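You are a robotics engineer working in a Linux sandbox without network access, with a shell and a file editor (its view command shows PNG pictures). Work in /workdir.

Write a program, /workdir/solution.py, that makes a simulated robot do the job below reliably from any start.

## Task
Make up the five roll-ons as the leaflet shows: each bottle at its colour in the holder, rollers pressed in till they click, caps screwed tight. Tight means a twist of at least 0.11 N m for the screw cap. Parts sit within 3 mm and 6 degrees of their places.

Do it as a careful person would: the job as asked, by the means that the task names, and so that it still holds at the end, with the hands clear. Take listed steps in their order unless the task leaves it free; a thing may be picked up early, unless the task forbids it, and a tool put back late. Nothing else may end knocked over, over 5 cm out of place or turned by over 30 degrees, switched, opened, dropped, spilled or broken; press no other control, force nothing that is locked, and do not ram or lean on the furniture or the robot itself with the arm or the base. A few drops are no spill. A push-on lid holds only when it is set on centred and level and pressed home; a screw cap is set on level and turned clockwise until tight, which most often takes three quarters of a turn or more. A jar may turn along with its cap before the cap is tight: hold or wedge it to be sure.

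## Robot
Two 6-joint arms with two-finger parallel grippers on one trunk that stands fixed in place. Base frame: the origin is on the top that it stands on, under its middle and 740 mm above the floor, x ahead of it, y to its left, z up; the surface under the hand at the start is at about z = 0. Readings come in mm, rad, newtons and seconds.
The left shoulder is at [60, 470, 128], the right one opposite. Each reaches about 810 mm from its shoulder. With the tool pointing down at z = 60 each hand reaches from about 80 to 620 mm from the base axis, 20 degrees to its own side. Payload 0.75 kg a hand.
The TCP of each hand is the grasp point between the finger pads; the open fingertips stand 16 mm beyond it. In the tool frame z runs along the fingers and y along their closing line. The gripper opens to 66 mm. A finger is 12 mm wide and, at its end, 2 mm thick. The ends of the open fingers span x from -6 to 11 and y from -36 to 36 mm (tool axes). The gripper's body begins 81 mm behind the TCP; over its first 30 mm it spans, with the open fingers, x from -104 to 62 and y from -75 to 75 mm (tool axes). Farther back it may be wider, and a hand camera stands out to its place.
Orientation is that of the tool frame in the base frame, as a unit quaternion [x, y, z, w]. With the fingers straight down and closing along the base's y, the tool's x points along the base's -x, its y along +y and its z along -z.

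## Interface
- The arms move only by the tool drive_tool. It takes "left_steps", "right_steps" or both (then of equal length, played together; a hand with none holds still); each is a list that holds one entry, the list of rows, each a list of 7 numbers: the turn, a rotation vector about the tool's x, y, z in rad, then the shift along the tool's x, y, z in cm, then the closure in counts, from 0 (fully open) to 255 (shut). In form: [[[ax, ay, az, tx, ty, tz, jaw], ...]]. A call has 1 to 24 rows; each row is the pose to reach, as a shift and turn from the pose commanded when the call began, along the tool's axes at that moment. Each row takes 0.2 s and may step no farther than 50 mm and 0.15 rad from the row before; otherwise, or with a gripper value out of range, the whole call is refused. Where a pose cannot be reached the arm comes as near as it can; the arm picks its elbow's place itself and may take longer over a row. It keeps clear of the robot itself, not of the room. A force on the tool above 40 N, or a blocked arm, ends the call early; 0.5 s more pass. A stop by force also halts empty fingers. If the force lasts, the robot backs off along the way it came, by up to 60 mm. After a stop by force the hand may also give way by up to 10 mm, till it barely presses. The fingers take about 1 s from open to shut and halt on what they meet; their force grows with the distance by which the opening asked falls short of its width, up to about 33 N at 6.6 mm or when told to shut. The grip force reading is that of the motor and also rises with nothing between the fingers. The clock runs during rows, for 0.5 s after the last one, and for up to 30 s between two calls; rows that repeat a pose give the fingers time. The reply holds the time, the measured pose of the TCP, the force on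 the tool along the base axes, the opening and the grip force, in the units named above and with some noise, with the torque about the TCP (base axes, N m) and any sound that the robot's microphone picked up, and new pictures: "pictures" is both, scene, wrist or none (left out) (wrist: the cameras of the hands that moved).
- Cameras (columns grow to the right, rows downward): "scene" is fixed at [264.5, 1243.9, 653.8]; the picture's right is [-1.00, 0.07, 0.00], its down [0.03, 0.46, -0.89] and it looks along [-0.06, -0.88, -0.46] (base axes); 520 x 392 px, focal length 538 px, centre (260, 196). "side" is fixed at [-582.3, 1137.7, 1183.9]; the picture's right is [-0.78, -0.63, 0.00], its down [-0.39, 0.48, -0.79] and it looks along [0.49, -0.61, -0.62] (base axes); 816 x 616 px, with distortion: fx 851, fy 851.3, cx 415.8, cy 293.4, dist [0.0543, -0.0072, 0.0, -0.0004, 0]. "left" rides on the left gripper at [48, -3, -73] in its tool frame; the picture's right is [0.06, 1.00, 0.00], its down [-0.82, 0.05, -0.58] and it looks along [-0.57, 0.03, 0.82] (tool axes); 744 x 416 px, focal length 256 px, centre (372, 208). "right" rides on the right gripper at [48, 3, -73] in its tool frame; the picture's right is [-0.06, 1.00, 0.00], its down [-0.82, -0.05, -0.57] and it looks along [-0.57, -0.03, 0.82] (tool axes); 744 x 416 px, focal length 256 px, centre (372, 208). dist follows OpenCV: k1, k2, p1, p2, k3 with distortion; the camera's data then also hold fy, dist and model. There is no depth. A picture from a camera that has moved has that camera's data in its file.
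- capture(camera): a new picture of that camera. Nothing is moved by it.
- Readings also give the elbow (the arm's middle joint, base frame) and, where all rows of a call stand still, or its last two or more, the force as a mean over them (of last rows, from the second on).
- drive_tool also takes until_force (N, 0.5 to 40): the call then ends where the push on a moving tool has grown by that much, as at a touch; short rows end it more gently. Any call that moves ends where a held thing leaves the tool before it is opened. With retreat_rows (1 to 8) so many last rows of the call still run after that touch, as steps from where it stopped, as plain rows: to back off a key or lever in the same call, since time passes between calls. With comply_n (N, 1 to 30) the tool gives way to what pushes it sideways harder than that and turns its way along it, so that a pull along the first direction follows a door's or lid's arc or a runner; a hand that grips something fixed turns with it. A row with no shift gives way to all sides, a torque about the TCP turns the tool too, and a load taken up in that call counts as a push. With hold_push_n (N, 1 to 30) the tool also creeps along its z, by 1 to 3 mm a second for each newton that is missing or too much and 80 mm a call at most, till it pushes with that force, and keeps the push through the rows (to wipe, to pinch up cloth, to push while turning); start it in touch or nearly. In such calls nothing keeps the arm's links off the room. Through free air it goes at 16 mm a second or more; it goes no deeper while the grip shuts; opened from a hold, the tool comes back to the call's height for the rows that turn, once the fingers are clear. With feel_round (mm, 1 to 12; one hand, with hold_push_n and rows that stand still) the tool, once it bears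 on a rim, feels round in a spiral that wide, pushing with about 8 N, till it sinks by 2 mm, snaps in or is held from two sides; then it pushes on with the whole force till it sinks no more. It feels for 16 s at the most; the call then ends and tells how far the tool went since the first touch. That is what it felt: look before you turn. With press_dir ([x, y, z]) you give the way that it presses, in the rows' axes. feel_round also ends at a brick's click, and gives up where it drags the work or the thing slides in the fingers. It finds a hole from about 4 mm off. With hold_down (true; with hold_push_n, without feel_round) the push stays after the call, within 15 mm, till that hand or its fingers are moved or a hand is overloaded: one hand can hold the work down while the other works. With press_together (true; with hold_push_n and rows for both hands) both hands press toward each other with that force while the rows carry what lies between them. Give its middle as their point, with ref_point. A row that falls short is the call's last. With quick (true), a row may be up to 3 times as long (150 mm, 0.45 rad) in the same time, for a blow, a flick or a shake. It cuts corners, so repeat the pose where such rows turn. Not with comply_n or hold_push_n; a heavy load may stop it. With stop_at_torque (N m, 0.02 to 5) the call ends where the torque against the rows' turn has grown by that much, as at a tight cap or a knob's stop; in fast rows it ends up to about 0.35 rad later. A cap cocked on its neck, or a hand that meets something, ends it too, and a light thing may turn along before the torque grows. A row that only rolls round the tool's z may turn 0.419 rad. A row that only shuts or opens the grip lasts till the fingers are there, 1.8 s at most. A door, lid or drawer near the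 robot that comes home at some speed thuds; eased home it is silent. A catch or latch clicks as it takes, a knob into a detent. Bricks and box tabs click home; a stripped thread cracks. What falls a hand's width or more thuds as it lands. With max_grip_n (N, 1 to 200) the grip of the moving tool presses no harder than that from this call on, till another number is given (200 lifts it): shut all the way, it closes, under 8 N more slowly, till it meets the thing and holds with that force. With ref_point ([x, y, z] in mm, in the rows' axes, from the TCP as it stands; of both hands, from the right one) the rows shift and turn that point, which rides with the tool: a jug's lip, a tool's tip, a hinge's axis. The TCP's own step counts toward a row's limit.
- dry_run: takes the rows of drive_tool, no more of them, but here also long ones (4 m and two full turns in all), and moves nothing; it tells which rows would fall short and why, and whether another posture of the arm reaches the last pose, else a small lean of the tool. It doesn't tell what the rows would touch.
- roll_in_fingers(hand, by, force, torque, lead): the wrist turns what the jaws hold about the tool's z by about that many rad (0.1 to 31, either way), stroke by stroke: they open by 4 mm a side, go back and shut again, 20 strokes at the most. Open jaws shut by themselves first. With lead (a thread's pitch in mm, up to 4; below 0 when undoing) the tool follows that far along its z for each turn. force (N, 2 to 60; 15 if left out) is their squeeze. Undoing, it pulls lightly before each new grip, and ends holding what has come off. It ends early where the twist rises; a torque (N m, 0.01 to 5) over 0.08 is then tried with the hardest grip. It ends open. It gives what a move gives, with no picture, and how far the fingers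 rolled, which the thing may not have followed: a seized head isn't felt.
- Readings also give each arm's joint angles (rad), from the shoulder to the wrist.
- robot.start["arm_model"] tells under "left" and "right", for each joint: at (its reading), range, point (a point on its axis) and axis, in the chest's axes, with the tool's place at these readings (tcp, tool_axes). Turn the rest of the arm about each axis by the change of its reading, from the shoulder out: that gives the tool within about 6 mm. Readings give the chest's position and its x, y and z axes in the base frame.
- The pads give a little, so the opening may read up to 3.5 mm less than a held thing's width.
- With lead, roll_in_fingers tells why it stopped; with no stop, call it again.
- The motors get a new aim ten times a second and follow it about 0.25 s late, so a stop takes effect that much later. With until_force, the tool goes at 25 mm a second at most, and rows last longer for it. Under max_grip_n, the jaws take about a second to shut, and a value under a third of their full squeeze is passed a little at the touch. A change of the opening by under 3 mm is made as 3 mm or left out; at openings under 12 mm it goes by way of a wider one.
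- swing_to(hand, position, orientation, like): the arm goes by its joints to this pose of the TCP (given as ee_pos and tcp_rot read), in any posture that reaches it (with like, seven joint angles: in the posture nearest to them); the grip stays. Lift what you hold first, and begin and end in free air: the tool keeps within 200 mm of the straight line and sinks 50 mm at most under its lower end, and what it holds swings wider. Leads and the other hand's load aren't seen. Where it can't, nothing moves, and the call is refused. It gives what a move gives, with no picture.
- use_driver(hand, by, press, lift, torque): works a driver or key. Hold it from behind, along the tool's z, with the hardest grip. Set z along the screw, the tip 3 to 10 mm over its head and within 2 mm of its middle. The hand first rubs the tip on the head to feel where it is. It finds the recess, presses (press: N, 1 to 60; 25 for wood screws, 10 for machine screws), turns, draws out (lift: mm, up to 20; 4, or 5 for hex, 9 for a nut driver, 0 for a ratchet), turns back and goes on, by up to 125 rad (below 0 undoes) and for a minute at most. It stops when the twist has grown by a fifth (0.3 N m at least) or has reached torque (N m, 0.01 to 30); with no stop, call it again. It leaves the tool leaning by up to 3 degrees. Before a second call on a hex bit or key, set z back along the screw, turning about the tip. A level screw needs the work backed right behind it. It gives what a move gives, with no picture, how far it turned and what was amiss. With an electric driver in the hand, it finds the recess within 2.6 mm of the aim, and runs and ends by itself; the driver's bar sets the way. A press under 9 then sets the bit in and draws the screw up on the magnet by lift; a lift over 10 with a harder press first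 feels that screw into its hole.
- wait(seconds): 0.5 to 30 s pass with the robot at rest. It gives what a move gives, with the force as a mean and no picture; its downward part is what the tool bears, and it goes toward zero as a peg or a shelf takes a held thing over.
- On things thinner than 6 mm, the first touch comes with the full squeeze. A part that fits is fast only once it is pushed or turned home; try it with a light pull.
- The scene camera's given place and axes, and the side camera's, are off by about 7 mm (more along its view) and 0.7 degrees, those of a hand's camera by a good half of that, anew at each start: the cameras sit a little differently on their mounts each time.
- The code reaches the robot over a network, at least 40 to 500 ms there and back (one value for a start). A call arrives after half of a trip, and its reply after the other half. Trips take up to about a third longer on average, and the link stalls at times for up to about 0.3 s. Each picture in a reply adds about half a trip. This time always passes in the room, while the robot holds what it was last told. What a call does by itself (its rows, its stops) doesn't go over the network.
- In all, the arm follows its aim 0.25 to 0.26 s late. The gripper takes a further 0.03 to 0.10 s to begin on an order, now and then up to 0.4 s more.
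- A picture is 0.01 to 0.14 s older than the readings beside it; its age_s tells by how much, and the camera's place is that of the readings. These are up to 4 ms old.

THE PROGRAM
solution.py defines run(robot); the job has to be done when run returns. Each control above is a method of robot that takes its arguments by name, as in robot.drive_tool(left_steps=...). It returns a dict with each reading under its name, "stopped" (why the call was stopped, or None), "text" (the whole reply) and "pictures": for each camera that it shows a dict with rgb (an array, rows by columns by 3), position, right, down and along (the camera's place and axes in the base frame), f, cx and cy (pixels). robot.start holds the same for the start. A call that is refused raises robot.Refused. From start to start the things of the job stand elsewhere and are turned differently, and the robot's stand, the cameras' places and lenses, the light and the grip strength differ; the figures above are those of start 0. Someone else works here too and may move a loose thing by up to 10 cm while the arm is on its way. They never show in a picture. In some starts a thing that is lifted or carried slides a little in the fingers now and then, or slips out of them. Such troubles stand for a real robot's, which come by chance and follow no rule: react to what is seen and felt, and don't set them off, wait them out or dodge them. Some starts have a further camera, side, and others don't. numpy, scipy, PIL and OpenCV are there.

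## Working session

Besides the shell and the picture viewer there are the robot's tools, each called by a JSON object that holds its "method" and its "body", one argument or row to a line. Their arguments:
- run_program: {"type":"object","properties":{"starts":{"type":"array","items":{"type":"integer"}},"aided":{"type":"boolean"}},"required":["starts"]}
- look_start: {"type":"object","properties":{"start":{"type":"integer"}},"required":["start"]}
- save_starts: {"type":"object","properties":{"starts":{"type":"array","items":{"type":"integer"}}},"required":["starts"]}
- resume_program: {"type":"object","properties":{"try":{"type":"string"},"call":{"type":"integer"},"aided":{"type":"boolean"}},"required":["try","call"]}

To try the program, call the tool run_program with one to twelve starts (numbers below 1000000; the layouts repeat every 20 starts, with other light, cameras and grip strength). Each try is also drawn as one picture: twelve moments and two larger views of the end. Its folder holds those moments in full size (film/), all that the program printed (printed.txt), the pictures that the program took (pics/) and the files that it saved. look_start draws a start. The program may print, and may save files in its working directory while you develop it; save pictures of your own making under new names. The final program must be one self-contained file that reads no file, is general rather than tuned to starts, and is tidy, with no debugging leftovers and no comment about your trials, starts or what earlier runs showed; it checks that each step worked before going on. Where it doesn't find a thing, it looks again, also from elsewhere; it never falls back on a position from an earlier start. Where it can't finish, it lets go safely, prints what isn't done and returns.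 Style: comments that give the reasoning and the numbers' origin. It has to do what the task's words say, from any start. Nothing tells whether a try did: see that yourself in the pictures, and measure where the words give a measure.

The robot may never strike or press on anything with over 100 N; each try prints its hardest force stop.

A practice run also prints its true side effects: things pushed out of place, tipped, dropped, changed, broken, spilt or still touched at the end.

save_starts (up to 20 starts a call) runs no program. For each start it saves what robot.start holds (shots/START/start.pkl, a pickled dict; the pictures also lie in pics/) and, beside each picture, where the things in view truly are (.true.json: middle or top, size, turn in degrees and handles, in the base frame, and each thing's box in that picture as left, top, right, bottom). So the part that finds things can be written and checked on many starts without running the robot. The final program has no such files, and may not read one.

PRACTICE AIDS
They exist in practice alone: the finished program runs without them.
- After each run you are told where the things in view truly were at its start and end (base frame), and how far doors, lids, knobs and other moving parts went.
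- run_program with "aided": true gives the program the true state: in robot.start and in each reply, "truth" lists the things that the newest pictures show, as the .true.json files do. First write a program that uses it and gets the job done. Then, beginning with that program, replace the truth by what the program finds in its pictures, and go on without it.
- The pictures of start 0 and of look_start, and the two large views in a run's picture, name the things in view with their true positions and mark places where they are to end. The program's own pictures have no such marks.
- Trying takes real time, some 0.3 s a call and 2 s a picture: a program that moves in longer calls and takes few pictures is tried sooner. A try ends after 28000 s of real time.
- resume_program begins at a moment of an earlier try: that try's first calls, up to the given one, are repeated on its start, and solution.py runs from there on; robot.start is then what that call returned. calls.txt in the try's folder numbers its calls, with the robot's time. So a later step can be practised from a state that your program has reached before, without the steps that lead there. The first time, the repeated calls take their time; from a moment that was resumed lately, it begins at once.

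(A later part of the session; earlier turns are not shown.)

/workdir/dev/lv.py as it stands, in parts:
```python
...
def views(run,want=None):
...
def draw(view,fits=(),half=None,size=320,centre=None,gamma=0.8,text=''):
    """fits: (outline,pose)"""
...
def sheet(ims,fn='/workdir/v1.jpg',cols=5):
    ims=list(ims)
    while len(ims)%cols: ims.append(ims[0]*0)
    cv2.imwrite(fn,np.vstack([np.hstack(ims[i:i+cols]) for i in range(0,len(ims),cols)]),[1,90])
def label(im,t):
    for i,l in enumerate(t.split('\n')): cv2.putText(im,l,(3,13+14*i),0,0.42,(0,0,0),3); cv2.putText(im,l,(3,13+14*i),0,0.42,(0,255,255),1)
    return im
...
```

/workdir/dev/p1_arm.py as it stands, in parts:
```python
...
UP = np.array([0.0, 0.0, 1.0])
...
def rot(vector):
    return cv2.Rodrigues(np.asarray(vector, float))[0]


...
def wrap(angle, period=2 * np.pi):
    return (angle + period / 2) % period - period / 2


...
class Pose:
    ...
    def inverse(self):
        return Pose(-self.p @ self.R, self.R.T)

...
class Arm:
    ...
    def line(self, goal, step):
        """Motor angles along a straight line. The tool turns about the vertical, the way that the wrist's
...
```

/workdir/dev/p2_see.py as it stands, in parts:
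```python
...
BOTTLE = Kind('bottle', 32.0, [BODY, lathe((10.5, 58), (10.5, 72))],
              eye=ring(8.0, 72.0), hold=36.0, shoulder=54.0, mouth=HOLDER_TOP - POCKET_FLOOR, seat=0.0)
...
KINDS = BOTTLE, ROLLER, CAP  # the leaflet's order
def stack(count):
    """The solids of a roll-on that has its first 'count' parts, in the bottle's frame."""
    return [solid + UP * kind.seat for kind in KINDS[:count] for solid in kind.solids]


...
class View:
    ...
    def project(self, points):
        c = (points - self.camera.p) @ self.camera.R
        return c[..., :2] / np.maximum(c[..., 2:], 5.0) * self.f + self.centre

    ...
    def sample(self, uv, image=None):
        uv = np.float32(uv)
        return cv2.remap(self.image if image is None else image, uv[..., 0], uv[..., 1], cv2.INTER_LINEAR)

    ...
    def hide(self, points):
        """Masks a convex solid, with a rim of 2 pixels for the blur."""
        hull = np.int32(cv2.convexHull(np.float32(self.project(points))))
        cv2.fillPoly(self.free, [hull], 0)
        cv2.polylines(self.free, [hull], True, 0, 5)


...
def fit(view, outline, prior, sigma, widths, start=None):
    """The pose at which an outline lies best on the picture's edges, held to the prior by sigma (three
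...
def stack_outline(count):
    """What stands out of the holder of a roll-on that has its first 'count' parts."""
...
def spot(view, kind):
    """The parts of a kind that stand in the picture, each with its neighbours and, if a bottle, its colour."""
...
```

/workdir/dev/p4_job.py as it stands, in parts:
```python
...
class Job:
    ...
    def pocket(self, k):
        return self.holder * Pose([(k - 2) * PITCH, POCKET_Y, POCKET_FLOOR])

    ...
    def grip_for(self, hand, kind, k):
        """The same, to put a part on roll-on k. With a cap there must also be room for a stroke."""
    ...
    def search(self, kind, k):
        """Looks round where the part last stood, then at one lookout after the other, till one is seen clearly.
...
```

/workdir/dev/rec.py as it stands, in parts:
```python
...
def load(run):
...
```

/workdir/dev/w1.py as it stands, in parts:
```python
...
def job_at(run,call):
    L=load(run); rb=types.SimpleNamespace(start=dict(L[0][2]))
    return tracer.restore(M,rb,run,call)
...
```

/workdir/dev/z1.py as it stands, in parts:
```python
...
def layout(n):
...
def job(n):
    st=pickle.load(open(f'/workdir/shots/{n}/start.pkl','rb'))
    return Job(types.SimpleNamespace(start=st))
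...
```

{"method": "run_program", "body": {
  "starts": [161,164,165,168,170,171,173,174,176,160,195,162]
}}

```text
start 161: the program ran to its end; ended at 2177 s after 1079 calls; force stops 0; side effects: none; picture: runs/036_start161/film.png
truly, at the start (base frame, mm): capping holder middle [246.0, 142.0, 16.0], turned -166.0 degrees; red scent bottle middle [333.0, 411.0, 40.0], turned -76.0 degrees; yellow scent bottle middle [317.0, 473.0, 40.0], turned -76.0 degrees; green scent bottle middle [278.0, 365.0, 40.0], turned -76.0 degrees; blue scent bottle middle [348.0, 349.0, 40.0], turned -76.0 degrees; purple scent bottle middle [263.0, 427.0, 40.0], turned -76.0 degrees; ball roller middle [250.0, -119.0, 24.0], turned -79.0 degrees; screw cap middle [311.0, -107.0, 21.0], turned -79.0 degrees; ball roller middle [259.0, -166.0, 24.0], turned -79.0 degrees; screw cap middle [320.0, -154.0, 21.0], turned -79.0 degrees; ball roller middle [268.0, -213.0, 24.0], turned -79.0 degrees; screw cap middle [329.0, -201.0, 21.0], turned -79.0 degrees; ball roller middle [277.0, -260.0, 24.0], turned -79.0 degrees; screw cap middle [338.0, -248.0, 21.0], turned -79.0 degrees; ball roller middle [286.0, -307.0, 24.0], turned -79.0 degrees; screw cap middle [347.0, -295.0, 21.0], turned -79.0 degrees
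truly, at the end (base frame, mm): capping holder middle [246.0, 142.0, 16.0], turned -166.0 degrees; red scent bottle middle [359.0, 165.0, 44.0], turned 103.0 degrees; yellow scent bottle middle [303.0, 151.0, 44.0], turned 105.0 degrees; green scent bottle middle [247.0, 137.0, 44.0], turned 105.0 degrees; blue scent bottle middle [191.0, 123.0, 44.0], turned 105.0 degrees; purple scent bottle middle [134.0, 108.0, 44.0], turned 12.0 degrees; ball roller middle [134.0, 108.0, 84.0], turned 52.0 degrees; screw cap middle [247.0, 137.0, 85.0], turned 115.0 degrees; ball roller middle [247.0, 137.0, 84.0], turned 116.0 degrees; screw cap middle [359.0, 165.0, 85.0], turned 118.0 degrees; ball roller middle [191.0, 123.0, 84.0], turned 119.0 degrees; screw cap middle [303.0, 151.0, 85.0], turned 117.0 degrees; ball roller middle [303.0, 151.0, 84.0], turned 117.0 degrees; screw cap middle [191.0, 123.0, 85.0], turned 120.0 degrees; ball roller middle [359.0, 165.0, 84.0], turned 115.0 degrees; screw cap middle [134.0, 108.0, 85.0], turned 67.0 degrees
All five roll-ons are made up.

start 164: the program ran to its end; ended at 1731 s after 979 calls; force stops 0; side effects: none; picture: runs/036_start164/film.png
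truly, at the start (base frame, mm): capping holder middle [296.0, 77.0, 16.0], turned -165.0 degrees; red scent bottle middle [342.0, 328.0, 40.0], turned -124.0 degrees; yellow scent bottle middle [378.0, 381.0, 40.0], turned -124.0 degrees; green scent bottle middle [271.0, 337.0, 40.0], turned -124.0 degrees; blue scent bottle middle [307.0, 274.0, 40.0], turned -124.0 degrees; purple scent bottle middle [307.0, 390.0, 40.0], turned -124.0 degrees; ball roller middle [329.0, -210.0, 24.0], turned -102.0 degrees; screw cap middle [389.0, -223.0, 21.0], turned -102.0 degrees; ball roller middle [319.0, -257.0, 24.0], turned -102.0 degrees; screw cap middle [379.0, -270.0, 21.0], turned -102.0 degrees; ball roller middle [309.0, -304.0, 24.0], turned -102.0 degrees; screw cap middle [369.0, -317.0, 21.0], turned -102.0 degrees; ball roller middle [299.0, -351.0, 24.0], turned -102.0 degrees; screw cap middle [359.0, -364.0, 21.0], turned -102.0 degrees; ball roller middle [289.0, -398.0, 24.0], turned -102.0 degrees; screw cap middle [349.0, -411.0, 21.0], turned -102.0 degrees
truly, at the end (base frame, mm): capping holder middle [296.0, 77.0, 16.0], turned -165.0 degrees; red scent bottle middle [409.0, 101.0, 44.0], turned 105.0 degrees; yellow scent bottle middle [353.0, 87.0, 44.0], turned 105.0 degrees; green scent bottle middle [297.0, 72.0, 44.0], turned -164.0 degrees; blue scent bottle middle [241.0, 56.0, 44.0], turned 105.0 degrees; purple scent bottle middle [185.0, 43.0, 44.0], turned 107.0 degrees; ball roller middle [185.0, 43.0, 84.0], turned 96.0 degrees; screw cap middle [185.0, 43.0, 85.0], turned -86.0 degrees; ball roller middle [297.0, 72.0, 84.0], turned -82.0 degrees; screw cap middle [353.0, 87.0, 85.0], turned -87.0 degrees; ball roller middle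 [241.0, 56.0, 84.0], turned 93.0 degrees; screw cap middle [241.0, 56.0, 85.0], turned -89.0 degrees; ball roller middle [353.0, 87.0, 84.0], turned 93.0 degrees; screw cap middle [297.0, 72.0, 85.0], turned 96.0 degrees; ball roller middle [409.0, 101.0, 84.0], turned 94.0 degrees; screw cap middle [409.0, 101.0, 85.0], turned 91.0 degrees
green bottle: the bottle did not go in
All five roll-ons are made up.

start 165: the program ran to its end; ended at 1693 s after 1068 calls; force stops 0; side effects: none; picture: runs/036_start165/film.png
truly, at the start (base frame, mm): capping holder middle [230.0, 105.0, 16.0], turned -130.0 degrees; red scent bottle middle [302.0, 392.0, 40.0], turned -99.0 degrees; yellow scent bottle middle [313.0, 455.0, 40.0], turned -99.0 degrees; green scent bottle middle [234.0, 371.0, 40.0], turned -99.0 degrees; blue scent bottle middle [292.0, 329.0, 40.0], turned -99.0 degrees; purple scent bottle middle [244.0, 434.0, 40.0], turned -99.0 degrees; ball roller middle [234.0, -96.0, 24.0], turned -88.0 degrees; screw cap middle [296.0, -94.0, 21.0], turned -88.0 degrees; ball roller middle [236.0, -144.0, 24.0], turned -88.0 degrees; screw cap middle [298.0, -142.0, 21.0], turned -88.0 degrees; ball roller middle [237.0, -192.0, 24.0], turned -88.0 degrees; screw cap middle [299.0, -190.0, 21.0], turned -88.0 degrees; ball roller middle [239.0, -240.0, 24.0], turned -88.0 degrees; screw cap middle [301.0, -238.0, 21.0], turned -88.0 degrees; ball roller middle [240.0, -288.0, 24.0], turned -88.0 degrees; screw cap middle [302.0, -286.0, 21.0], turned -88.0 degrees
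truly, at the end (base frame, mm): capping holder middle [230.0, 105.0, 16.0], turned -130.0 degrees; red scent bottle middle [309.0, 191.0, 44.0], turned 140.0 degrees; yellow scent bottle middle [271.0, 146.0, 44.0], turned 142.0 degrees; green scent bottle middle [234.0, 102.0, 44.0], turned 142.0 degrees; blue scent bottle middle [197.0, 57.0, 44.0], turned 143.0 degrees; purple scent bottle middle [160.0, 12.0, 44.0], turned -38.0 degrees; ball roller middle [160.0, 12.0, 84.0], turned -19.0 degrees; screw cap middle [271.0, 146.0, 85.0], turned 145.0 degrees; ball roller middle [197.0, 57.0, 84.0], turned 146.0 degrees; screw cap middle [234.0, 102.0, 85.0], turned -51.0 degrees; ball roller middle [234.0, 102.0, 84.0], turned 144.0 degrees; screw cap middle [309.0, 191.0, 85.0], turned -52.0 degrees; ball roller middle [271.0, 146.0, 84.0], turned 144.0 degrees; screw cap middle [160.0, 12.0, 85.0], turned 26.0 degrees; ball roller middle [309.0, 191.0, 84.0], turned 142.0 degrees; screw cap middle [197.0, 57.0, 85.0], turned 145.0 degrees
survey: the holder was moved while it was measured
All five roll-ons are made up.

start 168: the program ran to its end; ended at 1756 s after 1104 calls; force stops 0; side effects: none; picture: runs/036_start168/film.png
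truly, at the start (base frame, mm): capping holder middle [202.0, 67.0, 16.0], turned 48.0 degrees; red scent bottle middle [305.0, 347.0, 40.0], turned -96.0 degrees; yellow scent bottle middle [311.0, 410.0, 40.0], turned -96.0 degrees; green scent bottle middle [238.0, 321.0, 40.0], turned -96.0 degrees; blue scent bottle middle [299.0, 283.0, 40.0], turned -96.0 degrees; purple scent bottle middle [244.0, 385.0, 40.0], turned -96.0 degrees; ball roller middle [219.0, -137.0, 24.0], turned -93.0 degrees; screw cap middle [281.0, -140.0, 21.0], turned -93.0 degrees; ball roller middle [217.0, -185.0, 24.0], turned -93.0 degrees; screw cap middle [279.0, -188.0, 21.0], turned -93.0 degrees; ball roller middle [214.0, -233.0, 24.0], turned -93.0 degrees; screw cap middle [276.0, -236.0, 21.0], turned -93.0 degrees; ball roller middle [212.0, -280.0, 24.0], turned -93.0 degrees; screw cap middle [274.0, -284.0, 21.0], turned -93.0 degrees; ball roller middle [209.0, -328.0, 24.0], turned -93.0 degrees; screw cap middle [271.0, -332.0, 21.0], turned -93.0 degrees
truly, at the end (base frame, mm): capping holder middle [202.0, 66.0, 16.0], turned 48.0 degrees; red scent bottle middle [121.0, -16.0, 44.0], turned -38.0 degrees; yellow scent bottle middle [159.0, 27.0, 44.0], turned 47.0 degrees; green scent bottle middle [197.0, 71.0, 44.0], turned -40.0 degrees; blue scent bottle middle [236.0, 114.0, 44.0], turned -37.0 degrees; purple scent bottle middle [275.0, 158.0, 44.0], turned 139.0 degrees; ball roller middle [275.0, 158.0, 84.0], turned 126.0 degrees; screw cap middle [121.0, -16.0, 85.0], turned 21.0 degrees; ball roller middle [159.0, 27.0, 84.0], turned -1.0 degrees; screw cap middle [236.0, 114.0, 85.0], turned 140.0 degrees; ball roller middle [197.0, 71.0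, 84.0], turned -43.0 degrees; screw cap middle [197.0, 71.0, 85.0], turned 153.0 degrees; ball roller middle [121.0, -16.0, 84.0], turned -24.0 degrees; screw cap middle [159.0, 27.0, 85.0], turned 42.0 degrees; ball roller middle [236.0, 114.0, 84.0], turned -55.0 degrees; screw cap middle [275.0, 158.0, 85.0], turned 168.0 degrees
green roller: the roller is no longer there
All five roll-ons are made up.

start 170: the program ran to its end; ended at 1524 s after 974 calls; force stops 0; side effects: none; picture: runs/036_start170/film.png
truly, at the start (base frame, mm): capping holder middle [268.0, 121.0, 16.0], turned -124.0 degrees; red scent bottle middle [318.0, 436.0, 40.0], turned -88.0 degrees; yellow scent bottle middle [316.0, 500.0, 40.0], turned -88.0 degrees; green scent bottle middle [255.0, 402.0, 40.0], turned -88.0 degrees; blue scent bottle middle [319.0, 372.0, 40.0], turned -88.0 degrees; purple scent bottle middle [253.0, 466.0, 40.0], turned -88.0 degrees; ball roller middle [291.0, -122.0, 24.0], turned -90.0 degrees; screw cap middle [353.0, -122.0, 21.0], turned -90.0 degrees; ball roller middle [291.0, -170.0, 24.0], turned -90.0 degrees; screw cap middle [353.0, -170.0, 21.0], turned -90.0 degrees; ball roller middle [291.0, -218.0, 24.0], turned -90.0 degrees; screw cap middle [353.0, -218.0, 21.0], turned -90.0 degrees; ball roller middle [290.0, -266.0, 24.0], turned -90.0 degrees; screw cap middle [352.0, -266.0, 21.0], turned -90.0 degrees; ball roller middle [290.0, -314.0, 24.0], turned -90.0 degrees; screw cap middle [352.0, -314.0, 21.0], turned -90.0 degrees
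truly, at the end (base frame, mm): capping holder middle [269.0, 121.0, 16.0], turned -124.0 degrees; red scent bottle middle [339.0, 214.0, 44.0], turned 145.0 degrees; yellow scent bottle middle [306.0, 166.0, 44.0], turned 147.0 degrees; green scent bottle middle [274.0, 118.0, 44.0], turned 148.0 degrees; blue scent bottle middle [241.0, 70.0, 44.0], turned 147.0 degrees; purple scent bottle middle [208.0, 22.0, 44.0], turned 149.0 degrees; ball roller middle [208.0, 22.0, 84.0], turned 149.0 degrees; screw cap middle [208.0, 22.0, 85.0], turned -31.0 degrees; ball roller middle [241.0, 70.0, 84.0], turned 146.0 degrees; screw cap middle [274.0, 118.0, 85.0], turned 178.0 degrees; ball roller middle [274.0, 118.0, 84.0], turned 148.0 degrees; screw cap middle [306.0, 166.0, 85.0], turned 177.0 degrees; ball roller middle [306.0, 166.0, 84.0], turned 146.0 degrees; screw cap middle [339.0, 214.0, 85.0], turned 145.0 degrees; ball roller middle [339.0, 214.0, 84.0], turned 145.0 degrees; screw cap middle [241.0, 70.0, 85.0], turned 162.0 degrees
All five roll-ons are made up.

start 171: the program ran to its end; ended at 1463 s after 965 calls; force stops 0; side effects: none; picture: runs/036_start171/film.png
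truly, at the start (base frame, mm): capping holder middle [255.0, 68.0, 16.0], turned 142.0 degrees; red scent bottle middle [345.0, 389.0, 40.0], turned -77.0 degrees; yellow scent bottle middle [330.0, 451.0, 40.0], turned -77.0 degrees; green scent bottle middle [290.0, 343.0, 40.0], turned -77.0 degrees; blue scent bottle middle [360.0, 326.0, 40.0], turned -77.0 degrees; purple scent bottle middle [275.0, 405.0, 40.0], turned -77.0 degrees; ball roller middle [330.0, -173.0, 24.0], turned -85.0 degrees; screw cap middle [392.0, -168.0, 21.0], turned -85.0 degrees; ball roller middle [335.0, -221.0, 24.0], turned -85.0 degrees; screw cap middle [396.0, -215.0, 21.0], turned -85.0 degrees; ball roller middle [339.0, -269.0, 24.0], turned -85.0 degrees; screw cap middle [401.0, -263.0, 21.0], turned -85.0 degrees; ball roller middle [344.0, -317.0, 24.0], turned -85.0 degrees; screw cap middle [405.0, -311.0, 21.0], turned -85.0 degrees; ball roller middle [348.0, -365.0, 24.0], turned -85.0 degrees; screw cap middle [410.0, -359.0, 21.0], turned -85.0 degrees
truly, at the end (base frame, mm): capping holder middle [255.0, 68.0, 16.0], turned 142.0 degrees; red scent bottle middle [343.0, -8.0, 44.0], turned 53.0 degrees; yellow scent bottle middle [297.0, 27.0, 44.0], turned 52.0 degrees; green scent bottle middle [251.0, 64.0, 44.0], turned 54.0 degrees; blue scent bottle middle [205.0, 99.0, 44.0], turned 52.0 degrees; purple scent bottle middle [159.0, 134.0, 44.0], turned 57.0 degrees; ball roller middle [297.0, 27.0, 84.0], turned -119.0 degrees; screw cap middle [297.0, 27.0, 85.0], turned -124.0 degrees; ball roller middle [159.0, 134.0, 84.0], turned 65.0 degrees; screw cap middle [205.0, 99.0, 85.0], turned 57.0 degrees; ball roller middle [343.0, -8.0, 84.0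], turned -122.0 degrees; screw cap middle [251.0, 64.0, 85.0], turned 27.0 degrees; ball roller middle [205.0, 99.0, 84.0], turned 56.0 degrees; screw cap middle [159.0, 134.0, 85.0], turned 30.0 degrees; ball roller middle [251.0, 64.0, 84.0], turned 62.0 degrees; screw cap middle [343.0, -8.0, 85.0], turned -124.0 degrees
All five roll-ons are made up.

start 173: the program ran to its end; ended at 1630 s after 914 calls; force stops 0; side effects: none; picture: runs/036_start173/film.png
truly, at the start (base frame, mm): capping holder middle [272.0, 44.0, 16.0], turned 36.0 degrees; red scent bottle middle [349.0, 376.0, 40.0], turned -116.0 degrees; yellow scent bottle middle [377.0, 434.0, 40.0], turned -116.0 degrees; green scent bottle middle [277.0, 375.0, 40.0], turned -116.0 degrees; blue scent bottle middle [321.0, 319.0, 40.0], turned -116.0 degrees; purple scent bottle middle [305.0, 433.0, 40.0], turned -116.0 degrees; ball roller middle [284.0, -141.0, 24.0], turned -89.0 degrees; screw cap middle [346.0, -141.0, 21.0], turned -89.0 degrees; ball roller middle [285.0, -189.0, 24.0], turned -89.0 degrees; screw cap middle [347.0, -189.0, 21.0], turned -89.0 degrees; ball roller middle [285.0, -237.0, 24.0], turned -89.0 degrees; screw cap middle [347.0, -237.0, 21.0], turned -89.0 degrees; ball roller middle [286.0, -285.0, 24.0], turned -89.0 degrees; screw cap middle [348.0, -285.0, 21.0], turned -89.0 degrees; ball roller middle [287.0, -333.0, 24.0], turned -89.0 degrees; screw cap middle [349.0, -333.0, 21.0], turned -89.0 degrees
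truly, at the end (base frame, mm): capping holder middle [272.0, 44.0, 16.0], turned 36.0 degrees; red scent bottle middle [175.0, -19.0, 44.0], turned -56.0 degrees; yellow scent bottle middle [221.0, 14.0, 44.0], turned -54.0 degrees; green scent bottle middle [268.0, 49.0, 44.0], turned 129.0 degrees; blue scent bottle middle [316.0, 83.0, 44.0], turned 129.0 degrees; purple scent bottle middle [362.0, 116.0, 44.0], turned 125.0 degrees; ball roller middle [362.0, 116.0, 84.0], turned 126.0 degrees; screw cap middle [221.0, 14.0, 85.0], turned -54.0 degrees; ball roller middle [316.0, 83.0, 84.0], turned 127.0 degrees; screw cap middle [268.0, 49.0, 85.0], turned -53.0 degrees; ball roller middle [221.0, 14.0, 84.0], turned -53.0 degrees; screw cap middle [316.0, 83.0, 85.0], turned 114.0 degrees; ball roller middle [175.0, -19.0, 84.0], turned -40.0 degrees; screw cap middle [175.0, -19.0, 85.0], turned 5.0 degrees; ball roller middle [268.0, 49.0, 84.0], turned -52.0 degrees; screw cap middle [362.0, 116.0, 85.0], turned 111.0 degrees
All five roll-ons are made up.

start 174: the program ran to its end; ended at 1567 s after 1024 calls; force stops 0; side effects: none; picture: runs/036_start174/film.png
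truly, at the start (base frame, mm): capping holder middle [260.0, 91.0, 16.0], turned 32.0 degrees; red scent bottle middle [378.0, 360.0, 40.0], turned -64.0 degrees; yellow scent bottle middle [350.0, 418.0, 40.0], turned -64.0 degrees; green scent bottle middle [335.0, 303.0, 40.0], turned -64.0 degrees; blue scent bottle middle [407.0, 303.0, 40.0], turned -64.0 degrees; purple scent bottle middle [307.0, 361.0, 40.0], turned -64.0 degrees; ball roller middle [324.0, -122.0, 24.0], turned -96.0 degrees; screw cap middle [385.0, -128.0, 21.0], turned -96.0 degrees; ball roller middle [319.0, -170.0, 24.0], turned -96.0 degrees; screw cap middle [381.0, -176.0, 21.0], turned -96.0 degrees; ball roller middle [314.0, -218.0, 24.0], turned -96.0 degrees; screw cap middle [376.0, -224.0, 21.0], turned -96.0 degrees; ball roller middle [309.0, -265.0, 24.0], turned -96.0 degrees; screw cap middle [371.0, -272.0, 21.0], turned -96.0 degrees; ball roller middle [304.0, -313.0, 24.0], turned -96.0 degrees; screw cap middle [366.0, -319.0, 21.0], turned -96.0 degrees
truly, at the end (base frame, mm): capping holder middle [260.0, 91.0, 16.0], turned 32.0 degrees; red scent bottle middle [159.0, 35.0, 44.0], turned 31.0 degrees; yellow scent bottle middle [208.0, 64.0, 44.0], turned 124.0 degrees; green scent bottle middle [257.0, 96.0, 44.0], turned 124.0 degrees; blue scent bottle middle [307.0, 128.0, 44.0], turned 122.0 degrees; purple scent bottle middle [356.0, 158.0, 44.0], turned 125.0 degrees; ball roller middle [356.0, 158.0, 84.0], turned 118.0 degrees; screw cap middle [356.0, 158.0, 85.0], turned 120.0 degrees; ball roller middle [307.0, 128.0, 84.0], turned 117.0 degrees; screw cap middle [257.0, 96.0, 85.0], turned 118.0 degrees; ball roller middle [159.0, 35.0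, 84.0], turned -22.0 degrees; screw cap middle [208.0, 64.0, 85.0], turned -64.0 degrees; ball roller middle [257.0, 96.0, 84.0], turned 118.0 degrees; screw cap middle [159.0, 35.0, 85.0], turned 56.0 degrees; ball roller middle [208.0, 64.0, 84.0], turned -63.0 degrees; screw cap middle [307.0, 128.0, 85.0], turned 117.0 degrees
All five roll-ons are made up.

start 176: the program ran to its end; ended at 1931 s after 1171 calls; force stops 0; side effects: none; picture: runs/036_start176/film.png
truly, at the start (base frame, mm): capping holder middle [266.0, 107.0, 16.0], turned 166.0 degrees; red scent bottle middle [345.0, 441.0, 40.0], turned -58.0 degrees; yellow scent bottle middle [311.0, 495.0, 40.0], turned -58.0 degrees; green scent bottle middle [308.0, 380.0, 40.0], turned -58.0 degrees; blue scent bottle middle [379.0, 387.0, 40.0], turned -58.0 degrees; purple scent bottle middle [274.0, 434.0, 40.0], turned -58.0 degrees; ball roller middle [316.0, -96.0, 24.0], turned -98.0 degrees; screw cap middle [377.0, -104.0, 21.0], turned -98.0 degrees; ball roller middle [310.0, -144.0, 24.0], turned -98.0 degrees; screw cap middle [371.0, -152.0, 21.0], turned -98.0 degrees; ball roller middle [303.0, -191.0, 24.0], turned -98.0 degrees; screw cap middle [365.0, -199.0, 21.0], turned -98.0 degrees; ball roller middle [297.0, -239.0, 24.0], turned -98.0 degrees; screw cap middle [359.0, -247.0, 21.0], turned -98.0 degrees; ball roller middle [291.0, -286.0, 24.0], turned -98.0 degrees; screw cap middle [352.0, -295.0, 21.0], turned -98.0 degrees
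truly, at the end (base frame, mm): capping holder middle [266.0, 107.0, 16.0], turned 166.0 degrees; red scent bottle middle [377.0, 72.0, 44.0], turned 75.0 degrees; yellow scent bottle middle [321.0, 87.0, 44.0], turned 76.0 degrees; green scent bottle middle [265.0, 100.0, 44.0], turned 75.0 degrees; blue scent bottle middle [208.0, 115.0, 44.0], turned 75.0 degrees; purple scent bottle middle [152.0, 129.0, 44.0], turned -16.0 degrees; ball roller middle [152.0, 129.0, 84.0], turned 38.0 degrees; screw cap middle [377.0, 72.0, 85.0], turned 67.0 degrees; ball roller middle [208.0, 115.0, 84.0], turned 67.0 degrees; screw cap middle [321.0, 87.0, 85.0], turned 68.0 degrees; ball roller middle [265.0, 100.0, 84.0], turned 65.0 degrees; screw cap middle [265.0, 100.0, 85.0], turned 60.0 degrees; ball roller middle [321.0, 87.0, 84.0], turned 10.0 degrees; screw cap middle [152.0, 129.0, 85.0], turned 53.0 degrees; ball roller middle [377.0, 72.0, 84.0], turned 67.0 degrees; screw cap middle [208.0, 115.0, 85.0], turned 70.0 degrees
blue bottle: the bottle slipped in the fingers
yellow roller: the roller can not be gripped where it stands
All five roll-ons are made up.

start 160: the program ran to its end; ended at 2092 s after 1091 calls; force stops 0; side effects: none; picture: runs/036_start160/film.png
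truly, at the start (base frame, mm): capping holder middle [218.0, 138.0, 16.0], turned -29.0 degrees; red scent bottle middle [330.0, 418.0, 40.0], turned -74.0 degrees; yellow scent bottle middle [312.0, 480.0, 40.0], turned -74.0 degrees; green scent bottle middle [278.0, 370.0, 40.0], turned -74.0 degrees; blue scent bottle middle [348.0, 357.0, 40.0], turned -74.0 degrees; purple scent bottle middle [260.0, 431.0, 40.0], turned -74.0 degrees; ball roller middle [256.0, -82.0, 24.0], turned -96.0 degrees; screw cap middle [318.0, -89.0, 21.0], turned -96.0 degrees; ball roller middle [251.0, -130.0, 24.0], turned -96.0 degrees; screw cap middle [313.0, -136.0, 21.0], turned -96.0 degrees; ball roller middle [246.0, -178.0, 24.0], turned -96.0 degrees; screw cap middle [308.0, -184.0, 21.0], turned -96.0 degrees; ball roller middle [242.0, -226.0, 24.0], turned -96.0 degrees; screw cap middle [303.0, -232.0, 21.0], turned -96.0 degrees; ball roller middle [237.0, -273.0, 24.0], turned -96.0 degrees; screw cap middle [298.0, -280.0, 21.0], turned -96.0 degrees
truly, at the end (base frame, mm): capping holder middle [218.0, 138.0, 16.0], turned -29.0 degrees; red scent bottle middle [119.0, 200.0, 44.0], turned 60.0 degrees; yellow scent bottle middle [170.0, 172.0, 44.0], turned -117.0 degrees; green scent bottle middle [221.0, 144.0, 44.0], turned -116.0 degrees; blue scent bottle middle [271.0, 117.0, 44.0], turned -119.0 degrees; purple scent bottle middle [322.0, 89.0, 44.0], turned -118.0 degrees; ball roller middle [322.0, 89.0, 84.0], turned -124.0 degrees; screw cap middle [221.0, 144.0, 85.0], turned -125.0 degrees; ball roller middle [271.0, 117.0, 84.0], turned -125.0 degrees; screw cap middle [170.0, 172.0, 85.0], turned -126.0 degrees; ball roller middle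 [119.0, 200.0, 84.0], turned 24.0 degrees; screw cap middle [119.0, 200.0, 85.0], turned 39.0 degrees; ball roller middle [221.0, 144.0, 84.0], turned -125.0 degrees; screw cap middle [322.0, 89.0, 85.0], turned -125.0 degrees; ball roller middle [170.0, 172.0, 84.0], turned -129.0 degrees; screw cap middle [271.0, 117.0, 85.0], turned -133.0 degrees
All five roll-ons are made up.

start 195: the program ran to its end; ended at 1432 s after 957 calls; force stops 0; side effects: none; picture: runs/036_start195/film.png
truly, at the start (base frame, mm): capping holder middle [206.0, 90.0, 16.0], turned 140.0 degrees; red scent bottle middle [314.0, 402.0, 40.0], turned -91.0 degrees; yellow scent bottle middle [315.0, 466.0, 40.0], turned -91.0 degrees; green scent bottle middle [250.0, 371.0, 40.0], turned -91.0 degrees; blue scent bottle middle [313.0, 338.0, 40.0], turned -91.0 degrees; purple scent bottle middle [251.0, 435.0, 40.0], turned -91.0 degrees; ball roller middle [236.0, -107.0, 24.0], turned -90.0 degrees; screw cap middle [298.0, -107.0, 21.0], turned -90.0 degrees; ball roller middle [236.0, -155.0, 24.0], turned -90.0 degrees; screw cap middle [298.0, -155.0, 21.0], turned -90.0 degrees; ball roller middle [236.0, -203.0, 24.0], turned -90.0 degrees; screw cap middle [298.0, -203.0, 21.0], turned -90.0 degrees; ball roller middle [235.0, -251.0, 24.0], turned -90.0 degrees; screw cap middle [297.0, -251.0, 21.0], turned -90.0 degrees; ball roller middle [235.0, -299.0, 24.0], turned -90.0 degrees; screw cap middle [297.0, -299.0, 21.0], turned -90.0 degrees
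truly, at the end (base frame, mm): capping holder middle [206.0, 90.0, 16.0], turned 140.0 degrees; red scent bottle middle [291.0, 10.0, 44.0], turned 49.0 degrees; yellow scent bottle middle [247.0, 48.0, 44.0], turned 50.0 degrees; green scent bottle middle [202.0, 86.0, 44.0], turned 50.0 degrees; blue scent bottle middle [156.0, 123.0, 44.0], turned 49.0 degrees; purple scent bottle middle [113.0, 161.0, 44.0], turned 51.0 degrees; ball roller middle [156.0, 123.0, 84.0], turned -162.0 degrees; screw cap middle [295.0, -113.0, 21.0], turned -91.0 degrees; ball roller middle [247.0, 48.0, 84.0], turned 51.0 degrees; screw cap middle [247.0, 48.0, 85.0], turned 51.0 degrees; ball roller middle [113.0, 161.0, 84.0], turned -100.0 degrees; screw cap middle [291.0, 10.0, 85.0], turned -128.0 degrees; ball roller middle [202.0, 86.0, 84.0], turned -131.0 degrees; screw cap middle [202.0, 86.0, 85.0], turned 34.0 degrees; ball roller middle [291.0, 10.0, 84.0], turned -130.0 degrees; screw cap middle [156.0, 123.0, 85.0], turned 66.0 degrees
purple cap: the purple place is out of reach
purple cap: the purple place is out of reach
purple cap: the purple place is out of reach
purple cap: the purple place is out of reach
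purple cap: the purple place is out of reach
purple cap: the purple place is out of reach
purple cap: the purple place is out of reach
purple cap: the purple place is out of reach
purple cap: the purple place is out of reach
purple cap: the purple place is out of reach
purple cap: the purple place is out of reach
purple cap: the purple place is out of reach
purple cap: the purple place is out of reach
purple cap: the purple place is out of reach
purple cap: the purple place is out of reach
purple cap: the purple place is out of reach
purple cap: the purple place is out of reach
purple cap: the purple place is out of reach
purple cap: the purple place is out of reach
purple cap: the purple place is out of reach
Not done: purple cap.

start 162: the program ran to its end; ended at 1789 s after 996 calls; force stops 0; side effects: none; picture: runs/036_start162/film.png
truly, at the start (base frame, mm): capping holder middle [286.0, 110.0, 16.0], turned 94.0 degrees; red scent bottle middle [401.0, 409.0, 40.0], turned -102.0 degrees; yellow scent bottle middle [415.0, 471.0, 40.0], turned -102.0 degrees; green scent bottle middle [332.0, 391.0, 40.0], turned -102.0 degrees; blue scent bottle middle [388.0, 346.0, 40.0], turned -102.0 degrees; purple scent bottle middle [346.0, 454.0, 40.0], turned -102.0 degrees; ball roller middle [293.0, -112.0, 24.0], turned -97.0 degrees; screw cap middle [354.0, -119.0, 21.0], turned -97.0 degrees; ball roller middle [287.0, -160.0, 24.0], turned -97.0 degrees; screw cap middle [349.0, -167.0, 21.0], turned -97.0 degrees; ball roller middle [282.0, -207.0, 24.0], turned -97.0 degrees; screw cap middle [343.0, -214.0, 21.0], turned -97.0 degrees; ball roller middle [276.0, -255.0, 24.0], turned -97.0 degrees; screw cap middle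 [338.0, -262.0, 21.0], turned -97.0 degrees; ball roller middle [271.0, -303.0, 24.0], turned -97.0 degrees; screw cap middle [332.0, -310.0, 21.0], turned -97.0 degrees
truly, at the end (base frame, mm): capping holder middle [286.0, 110.0, 16.0], turned 94.0 degrees; red scent bottle middle [288.0, -7.0, 44.0], turned 7.0 degrees; yellow scent bottle middle [284.0, 52.0, 44.0], turned 4.0 degrees; green scent bottle middle [280.0, 109.0, 44.0], turned 7.0 degrees; blue scent bottle middle [275.0, 168.0, 44.0], turned 6.0 degrees; purple scent bottle middle [271.0, 226.0, 44.0], turned 6.0 degrees; ball roller middle [271.0, 226.0, 84.0], turned -32.0 degrees; screw cap middle [275.0, 168.0, 85.0], turned 179.0 degrees; ball roller middle [280.0, 109.0, 84.0], turned -29.0 degrees; screw cap middle [288.0, -7.0, 85.0], turned -1.0 degrees; ball roller middle [275.0, 168.0, 84.0], turned -30.0 degrees; screw cap middle [271.0, 226.0, 85.0], turned 163.0 degrees; ball roller middle [284.0, 52.0, 84.0], turned -32.0 degrees; screw cap middle [284.0, 52.0, 85.0], turned 65.0 degrees; ball roller middle [288.0, -7.0, 84.0], turned -1.0 degrees; screw cap middle [280.0, 109.0, 85.0], turned 168.0 degrees
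All five roll-ons are made up.
```

```bash
cd /workdir/dev; for d in /workdir/runs/035_*; do echo -n "${d: -3} "; grep "inspect(.,cap" $d/trace.txt | sed -E 's/.*inspect\(.,cap,(.).* yaw (\S+) .*/\1:\2/' | tr '\n' ' '; grep calibrate $d/trace.txt | tail -1 | sed -E 's/.*(L\[.*)/ \1/'; done; cat > m2.py <<'E'
"""grip_for feasibility under random joint errors"""
from z1 import *
import sys
rng=np.random.default_rng(1)
for n in map(int,sys.argv[1].split(',')):
    H,tray,black,T=layout(n); j=job(n); j.holder=H; s=''
    for ki,kind in enumerate(KINDS):
        for k in (0,4) if len(sys.argv)<4 else range(5):
            j.done=[ki+1]*k+[ki]*(5-k); L=[]
            for i in range(int(sys.argv[2])):
                for h in j.hands: h.error=np.clip(rng.normal(size=6),-2,2)*[0.015,0.008,0.008,0.045,0.045,0.045]
                best=None
                for h in (j.left,j.right) if j.pocket(k).p[1]>0 else (j.right,j.left):
                    g=j.grip_for(h,kind,k)
                    if g: best=max(best if best is not None else -9,g[0])
                    if best==0: break
                L.append(best)
            ok=[l for l in L if l is not None]
            if len(ok)<len(L) or min(ok)<-0.2: s+=' | %s%d fail %d lean %.2f..%.2f'%(kind.name,k,len(L)-len(ok),max(ok or [9]),min(ok or [9]))
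    print(n,s,flush=True)
E
(timeout 550 python m2.py 0,1,2,3,4,5,6,7,8,9 12 > o1.txt 2>&1 &); timeout 550 python m2.py 10,11,12,13,14,15,16,17,18,19 12; sleep 15; cat o1.txt
```

```text
140  L[-12.  -6.  -0.  54.  23.  -8.] R[  8.  -2.   6. -47.  69.  41.] <211.6 136.2 0.0 y-29>
142 0:3.1 1:1.1 2:2.6 3:0.9 4:1.0  L[ 20.   8.  -9. -44.  19.  38.] R[ 0.  4.  3. -3. 20. 77.] <281.6 109.1 0.0 y94>
143 0:2.1 1:-1.3 2:0.9 3:-1.4 4:-2.0  L[  1.   5. -12.  47. -59.  -0.] R[  2.   1.  -1. -70.   7. -57.] <326.9 -11.0 0.0 y-75>
146 0:2.3 1:3.3 2:-1.9 3:-2.7 4:-3.7  L[  7.  -3.  -0. -12.  21.  34.] R[ 26.   1.  -6. -56.  19. -69.] <265.2 26.8 0.0 y-97>
147 0:4.6 0:1.0 1:5.0 1:0.4 2:1.6 3:1.0 4:1.3  L[-9. -5. -2. 40. -5. 23.] R[-15.  -8.   8.   8.  24. -53.] <237.5 103.7 0.0 y-86>
149 0:0.9 1:0.8 2:-1.4 3:1.8 4:3.1  L[-0. -9.  5.  2.  1. 69.] R[ -5.  -3.  -0.  18.   6. -22.] <294.9 55.4 0.0 y-5>
152 0:-0.5 1:2.1 2:0.7 3:0.4 4:-0.6  L[  2.  -2.  -0.  14. -19.  30.] R[-5. -8.  9. -6.  1. 33.] <305.7 39.1 0.0 y18>
155 0:-2.4 1:2.0 2:-0.1 3:0.9 4:0.3  L[-37. -13.   7.  93.  25. -46.] R[ 17.  -1.  13. -44.  10.  25.] <201.4 87.2 0.0 y140>
157 0:2.6 1:3.9 2:2.7 3:2.6 4:-1.5  L[  6.   6.  -5. -35. -19. -12.] R[ -2.  10. -18. -16.   2.  -1.] <250.1 112.6 0.0 y-76>
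158 0:2.2 1:0.3 2:0.7 3:2.8 4:1.6  L[-17.  -3.  -0.  46.  11.  29.] R[ 10.  -6.   1. -27.  11.  -5.] <223.4 116.7 0.0 y121>
159 0:1.8 1:1.4 2:1.9 3:1.3 4:-0.6  L[-34.   3.  -1.  56.   7. -21.] R[ -6.  -4.  -0.  17. -19.   9.] <252.3 109.9 0.0 y-85>
175 0:0.2 1:1.7 2:-0.3 3:-0.8 4:0.8  L[-37.  -9.   3.  94.  27. -40.] R[ 15.  -1.  11. -44.  12.  17.] <202.0 86.8 0.0 y141>
10 
11 
12 
13 
14  | cap0 fail 0 lean -0.06..-0.21
15  | bottle4 fail 0 lean -0.18..-0.24 | roller4 fail 0 lean -0.12..-0.21 | cap4 fail 1 lean -0.18..-0.24
16 
17 
18 
19 
0 
1  | cap4 fail 0 lean -0.12..-0.24
2 
3 
4 
5  | bottle4 fail 0 lean -0.09..-0.21 | cap4 fail 0 lean -0.09..-0.21
6 
7 
8  | bottle0 fail 0 lean -0.33..-0.42 | roller0 fail 0 lean -0.24..-0.36 | cap0 fail 0 lean -0.33..-0.45
9 
```

```bash
cd /workdir/dev; cat > m3.py <<'E'
from w1 import *
import re,sys,os
ims=[]
for run in sys.argv[1:]:
    L=[l for l in open(f'/workdir/runs/{run}/trace.txt') if re.search(r'inspect\(.,cap',l)]
    ns={int(l[:4]):int(re.search(r'cap,(\d)',l)[1]) for l in L}; V=views(run,set(ns))
    for n,k in list(ns.items())[-5:]:
        j=job_at(run,n); v=V[n]
        for kk,c in enumerate(j.done):
            for solid in stack(c) if kk!=k else (): v.hide(j.pocket(kk)(np.maximum(solid,[-np.inf,-np.inf,BOTTLE.mouth])))
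        o=stack_outline(3); b=fit(v,o,j.pocket(k),[2,2,1,0.005,0.005,0.08],(8,5,3,2))
        ims.append(draw(v,[(o,b)],size=360,text='%s %d %s k%d yaw %.1f s%.2f'%(run[-3:],n,v.side,k,np.degrees(wrap(b.yaw-j.holder.yaw,np.pi/2)),b.support)))
sheet(ims,cols=5)
E
python m3.py 035_start146 035_start157
```

```text
(no output)
```

View /workdir/v1.jpg

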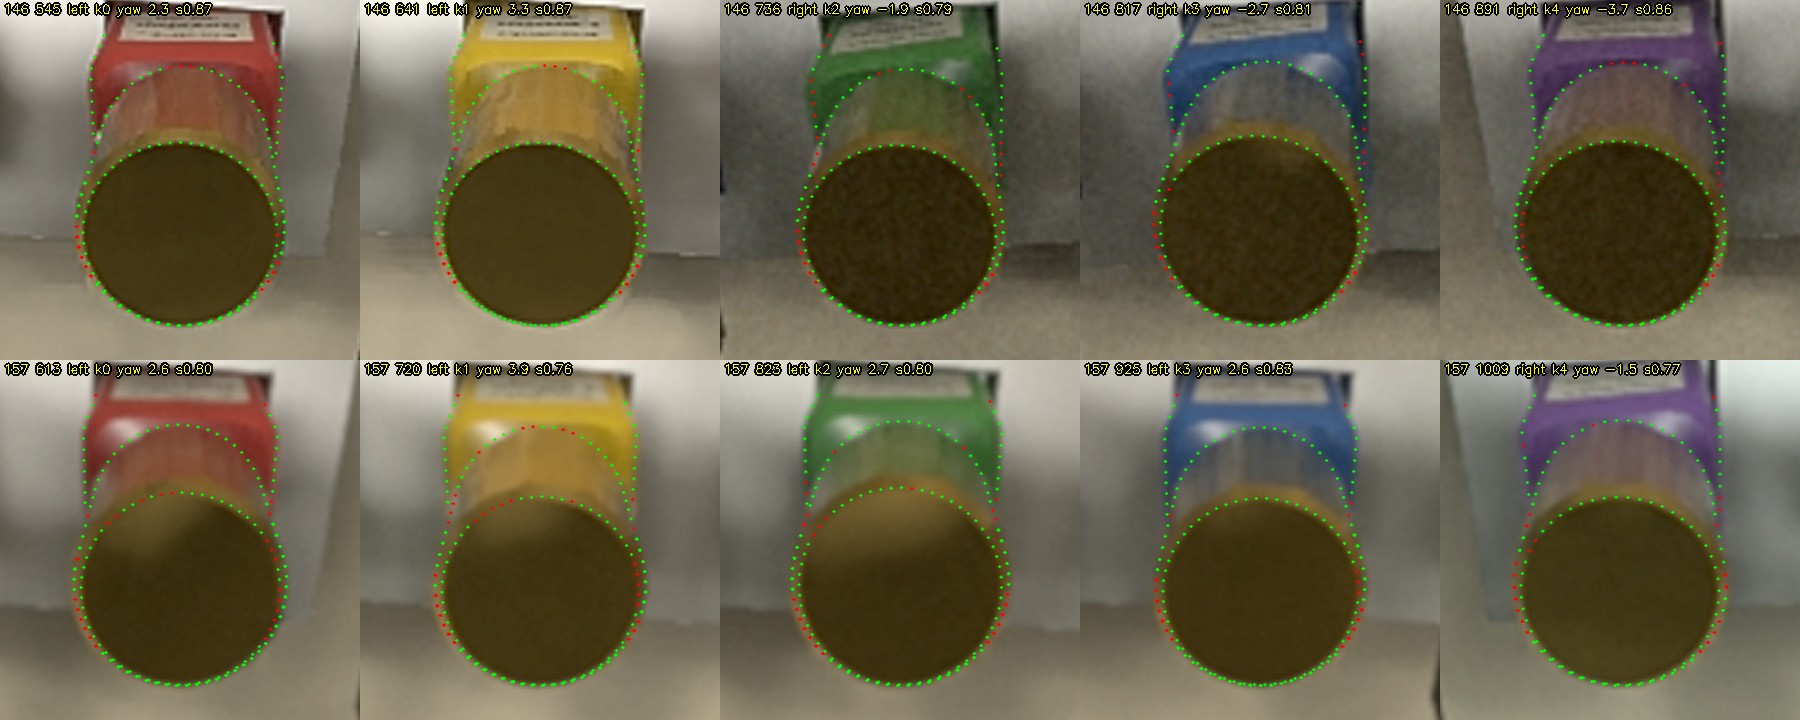

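```bash
cd /workdir/dev; cat > m4.py <<'E'
"""unwrap bottle faces"""
from w1 import *
import re,sys,os
ims=[]
def face(v,b,q):
    R=rot(UP*q*np.pi/2); s=0.2
    ys,zs=np.meshgrid(np.arange(-20,20,s),np.arange(62,0,-s))
    P=b(np.dstack([np.full(ys.shape,16.),ys,zs])@R.T)
    im=np.uint8(255*(np.clip(v.sample(v.project(P)),0,255)/255)**0.8)[:,:,::-1].copy()
    for z in range(10,62,10): cv2.line(im,(0,int((62-z)/s)),(8,int((62-z)/s)),(0,255,255),1)
    for y in(-10,0,10): cv2.line(im,(int((y+20)/s),0),(int((y+20)/s),8),(0,255,255),1)
    return im
for run in sys.argv[1:]:
    L=[l for l in open(f'/workdir/runs/{run}/trace.txt') if re.search(r'spot\(bottle',l)]
    V=views(run,{int(l[:4]) for l in L[:4]})
    for n,v in V.items():
        for b in spot(v,BOTTLE):
            if b.support<0.75: continue
            c=b.inverse()(v.camera.p)
            for q in range(4):
                d=c@rot(UP*q*np.pi/2)
                if (d[0]-16)/np.linalg.norm(d-[16,0,30])>0.42: ims.append(label(face(v,b,q),'%d c%d\n%.0f'%(n,b.colour,np.degrees(wrap(b.yaw+q*np.pi/2)))))
print(len(ims)); sheet(ims[:18],cols=9)
E
python m4.py 035_start146 035_start157 035_start143
```

```text
2
```

View /workdir/v1.jpg

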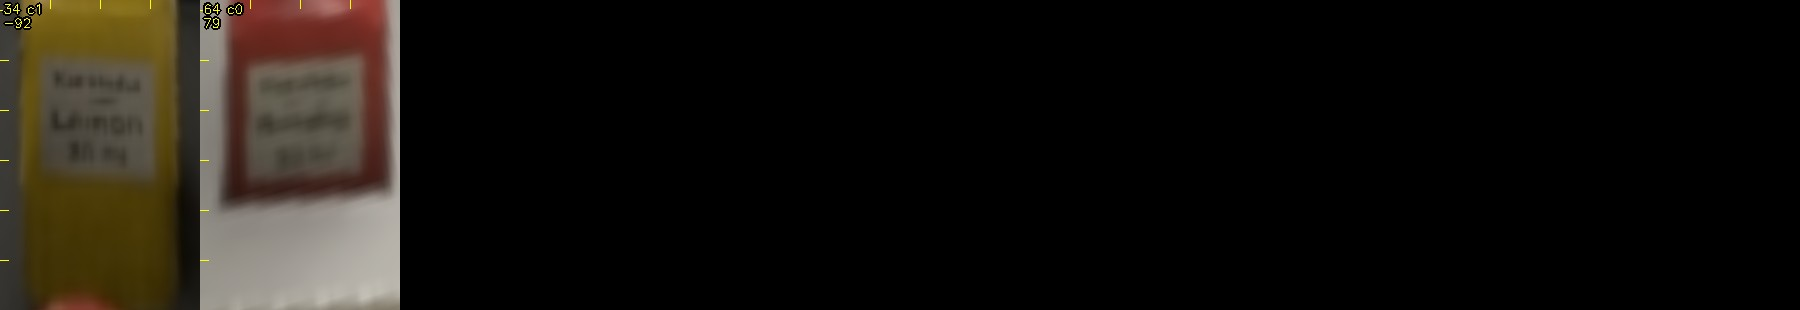

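```bash
cd /workdir/dev; ls /workdir/runs/036_start174/film | tail -4; python - <<'E'
import cv2,numpy as np,json,glob
ims=[]
for n in (0,4,12):
  for cam in('scene','side'):
    f=f'/workdir/shots/{n}/pics/000_{cam}'
    try: d=json.load(open(f+'.true.json'))
    except FileNotFoundError: continue
    T=d if isinstance(d,list) else d.get('things',d)
    B=np.array([[v for k,v in t.items() if 'box' in k][0] for t in T if 'bottle' in t['name']])
    im=cv2.imread(f+'.png'); c=(B[:,:2].min(0)+B[:,2:].max(0))/2; h=55
    ims.append(cv2.resize(cv2.getRectSubPix(im,(2*h,2*h),tuple(map(float,c))),(330,330),interpolation=cv2.INTER_CUBIC))
top=np.hstack(ims[:5])
im=cv2.imread('/workdir/shots/0/pics/000_side.png'); d=json.load(open('/workdir/shots/0/pics/000_side.true.json'))
print([t['name'] for t in (d if isinstance(d,list) else d.get('things',d))][:20])
sc=cv2.imread('/workdir/shots/15/pics/000_scene.png')
low=np.hstack([cv2.resize(sc[60:250,180:400],None,fx=3.5,fy=3.5,interpolation=cv2.INTER_CUBIC),cv2.resize(im,(880,665))])
cv2.imwrite('/workdir/v1.jpg',np.vstack([cv2.resize(top,(low.shape[1],330)),low]))
E
```

```text
08_889s.png
09_1041s.png
10_1284s.png
11_1567s.png
['capping holder', 'red scent bottle', 'yellow scent bottle', 'green scent bottle', 'blue scent bottle', 'purple scent bottle', 'ball roller', 'screw cap', 'ball roller', 'screw cap', 'ball roller', 'screw cap', 'ball roller', 'screw cap', 'ball roller', 'screw cap']
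```

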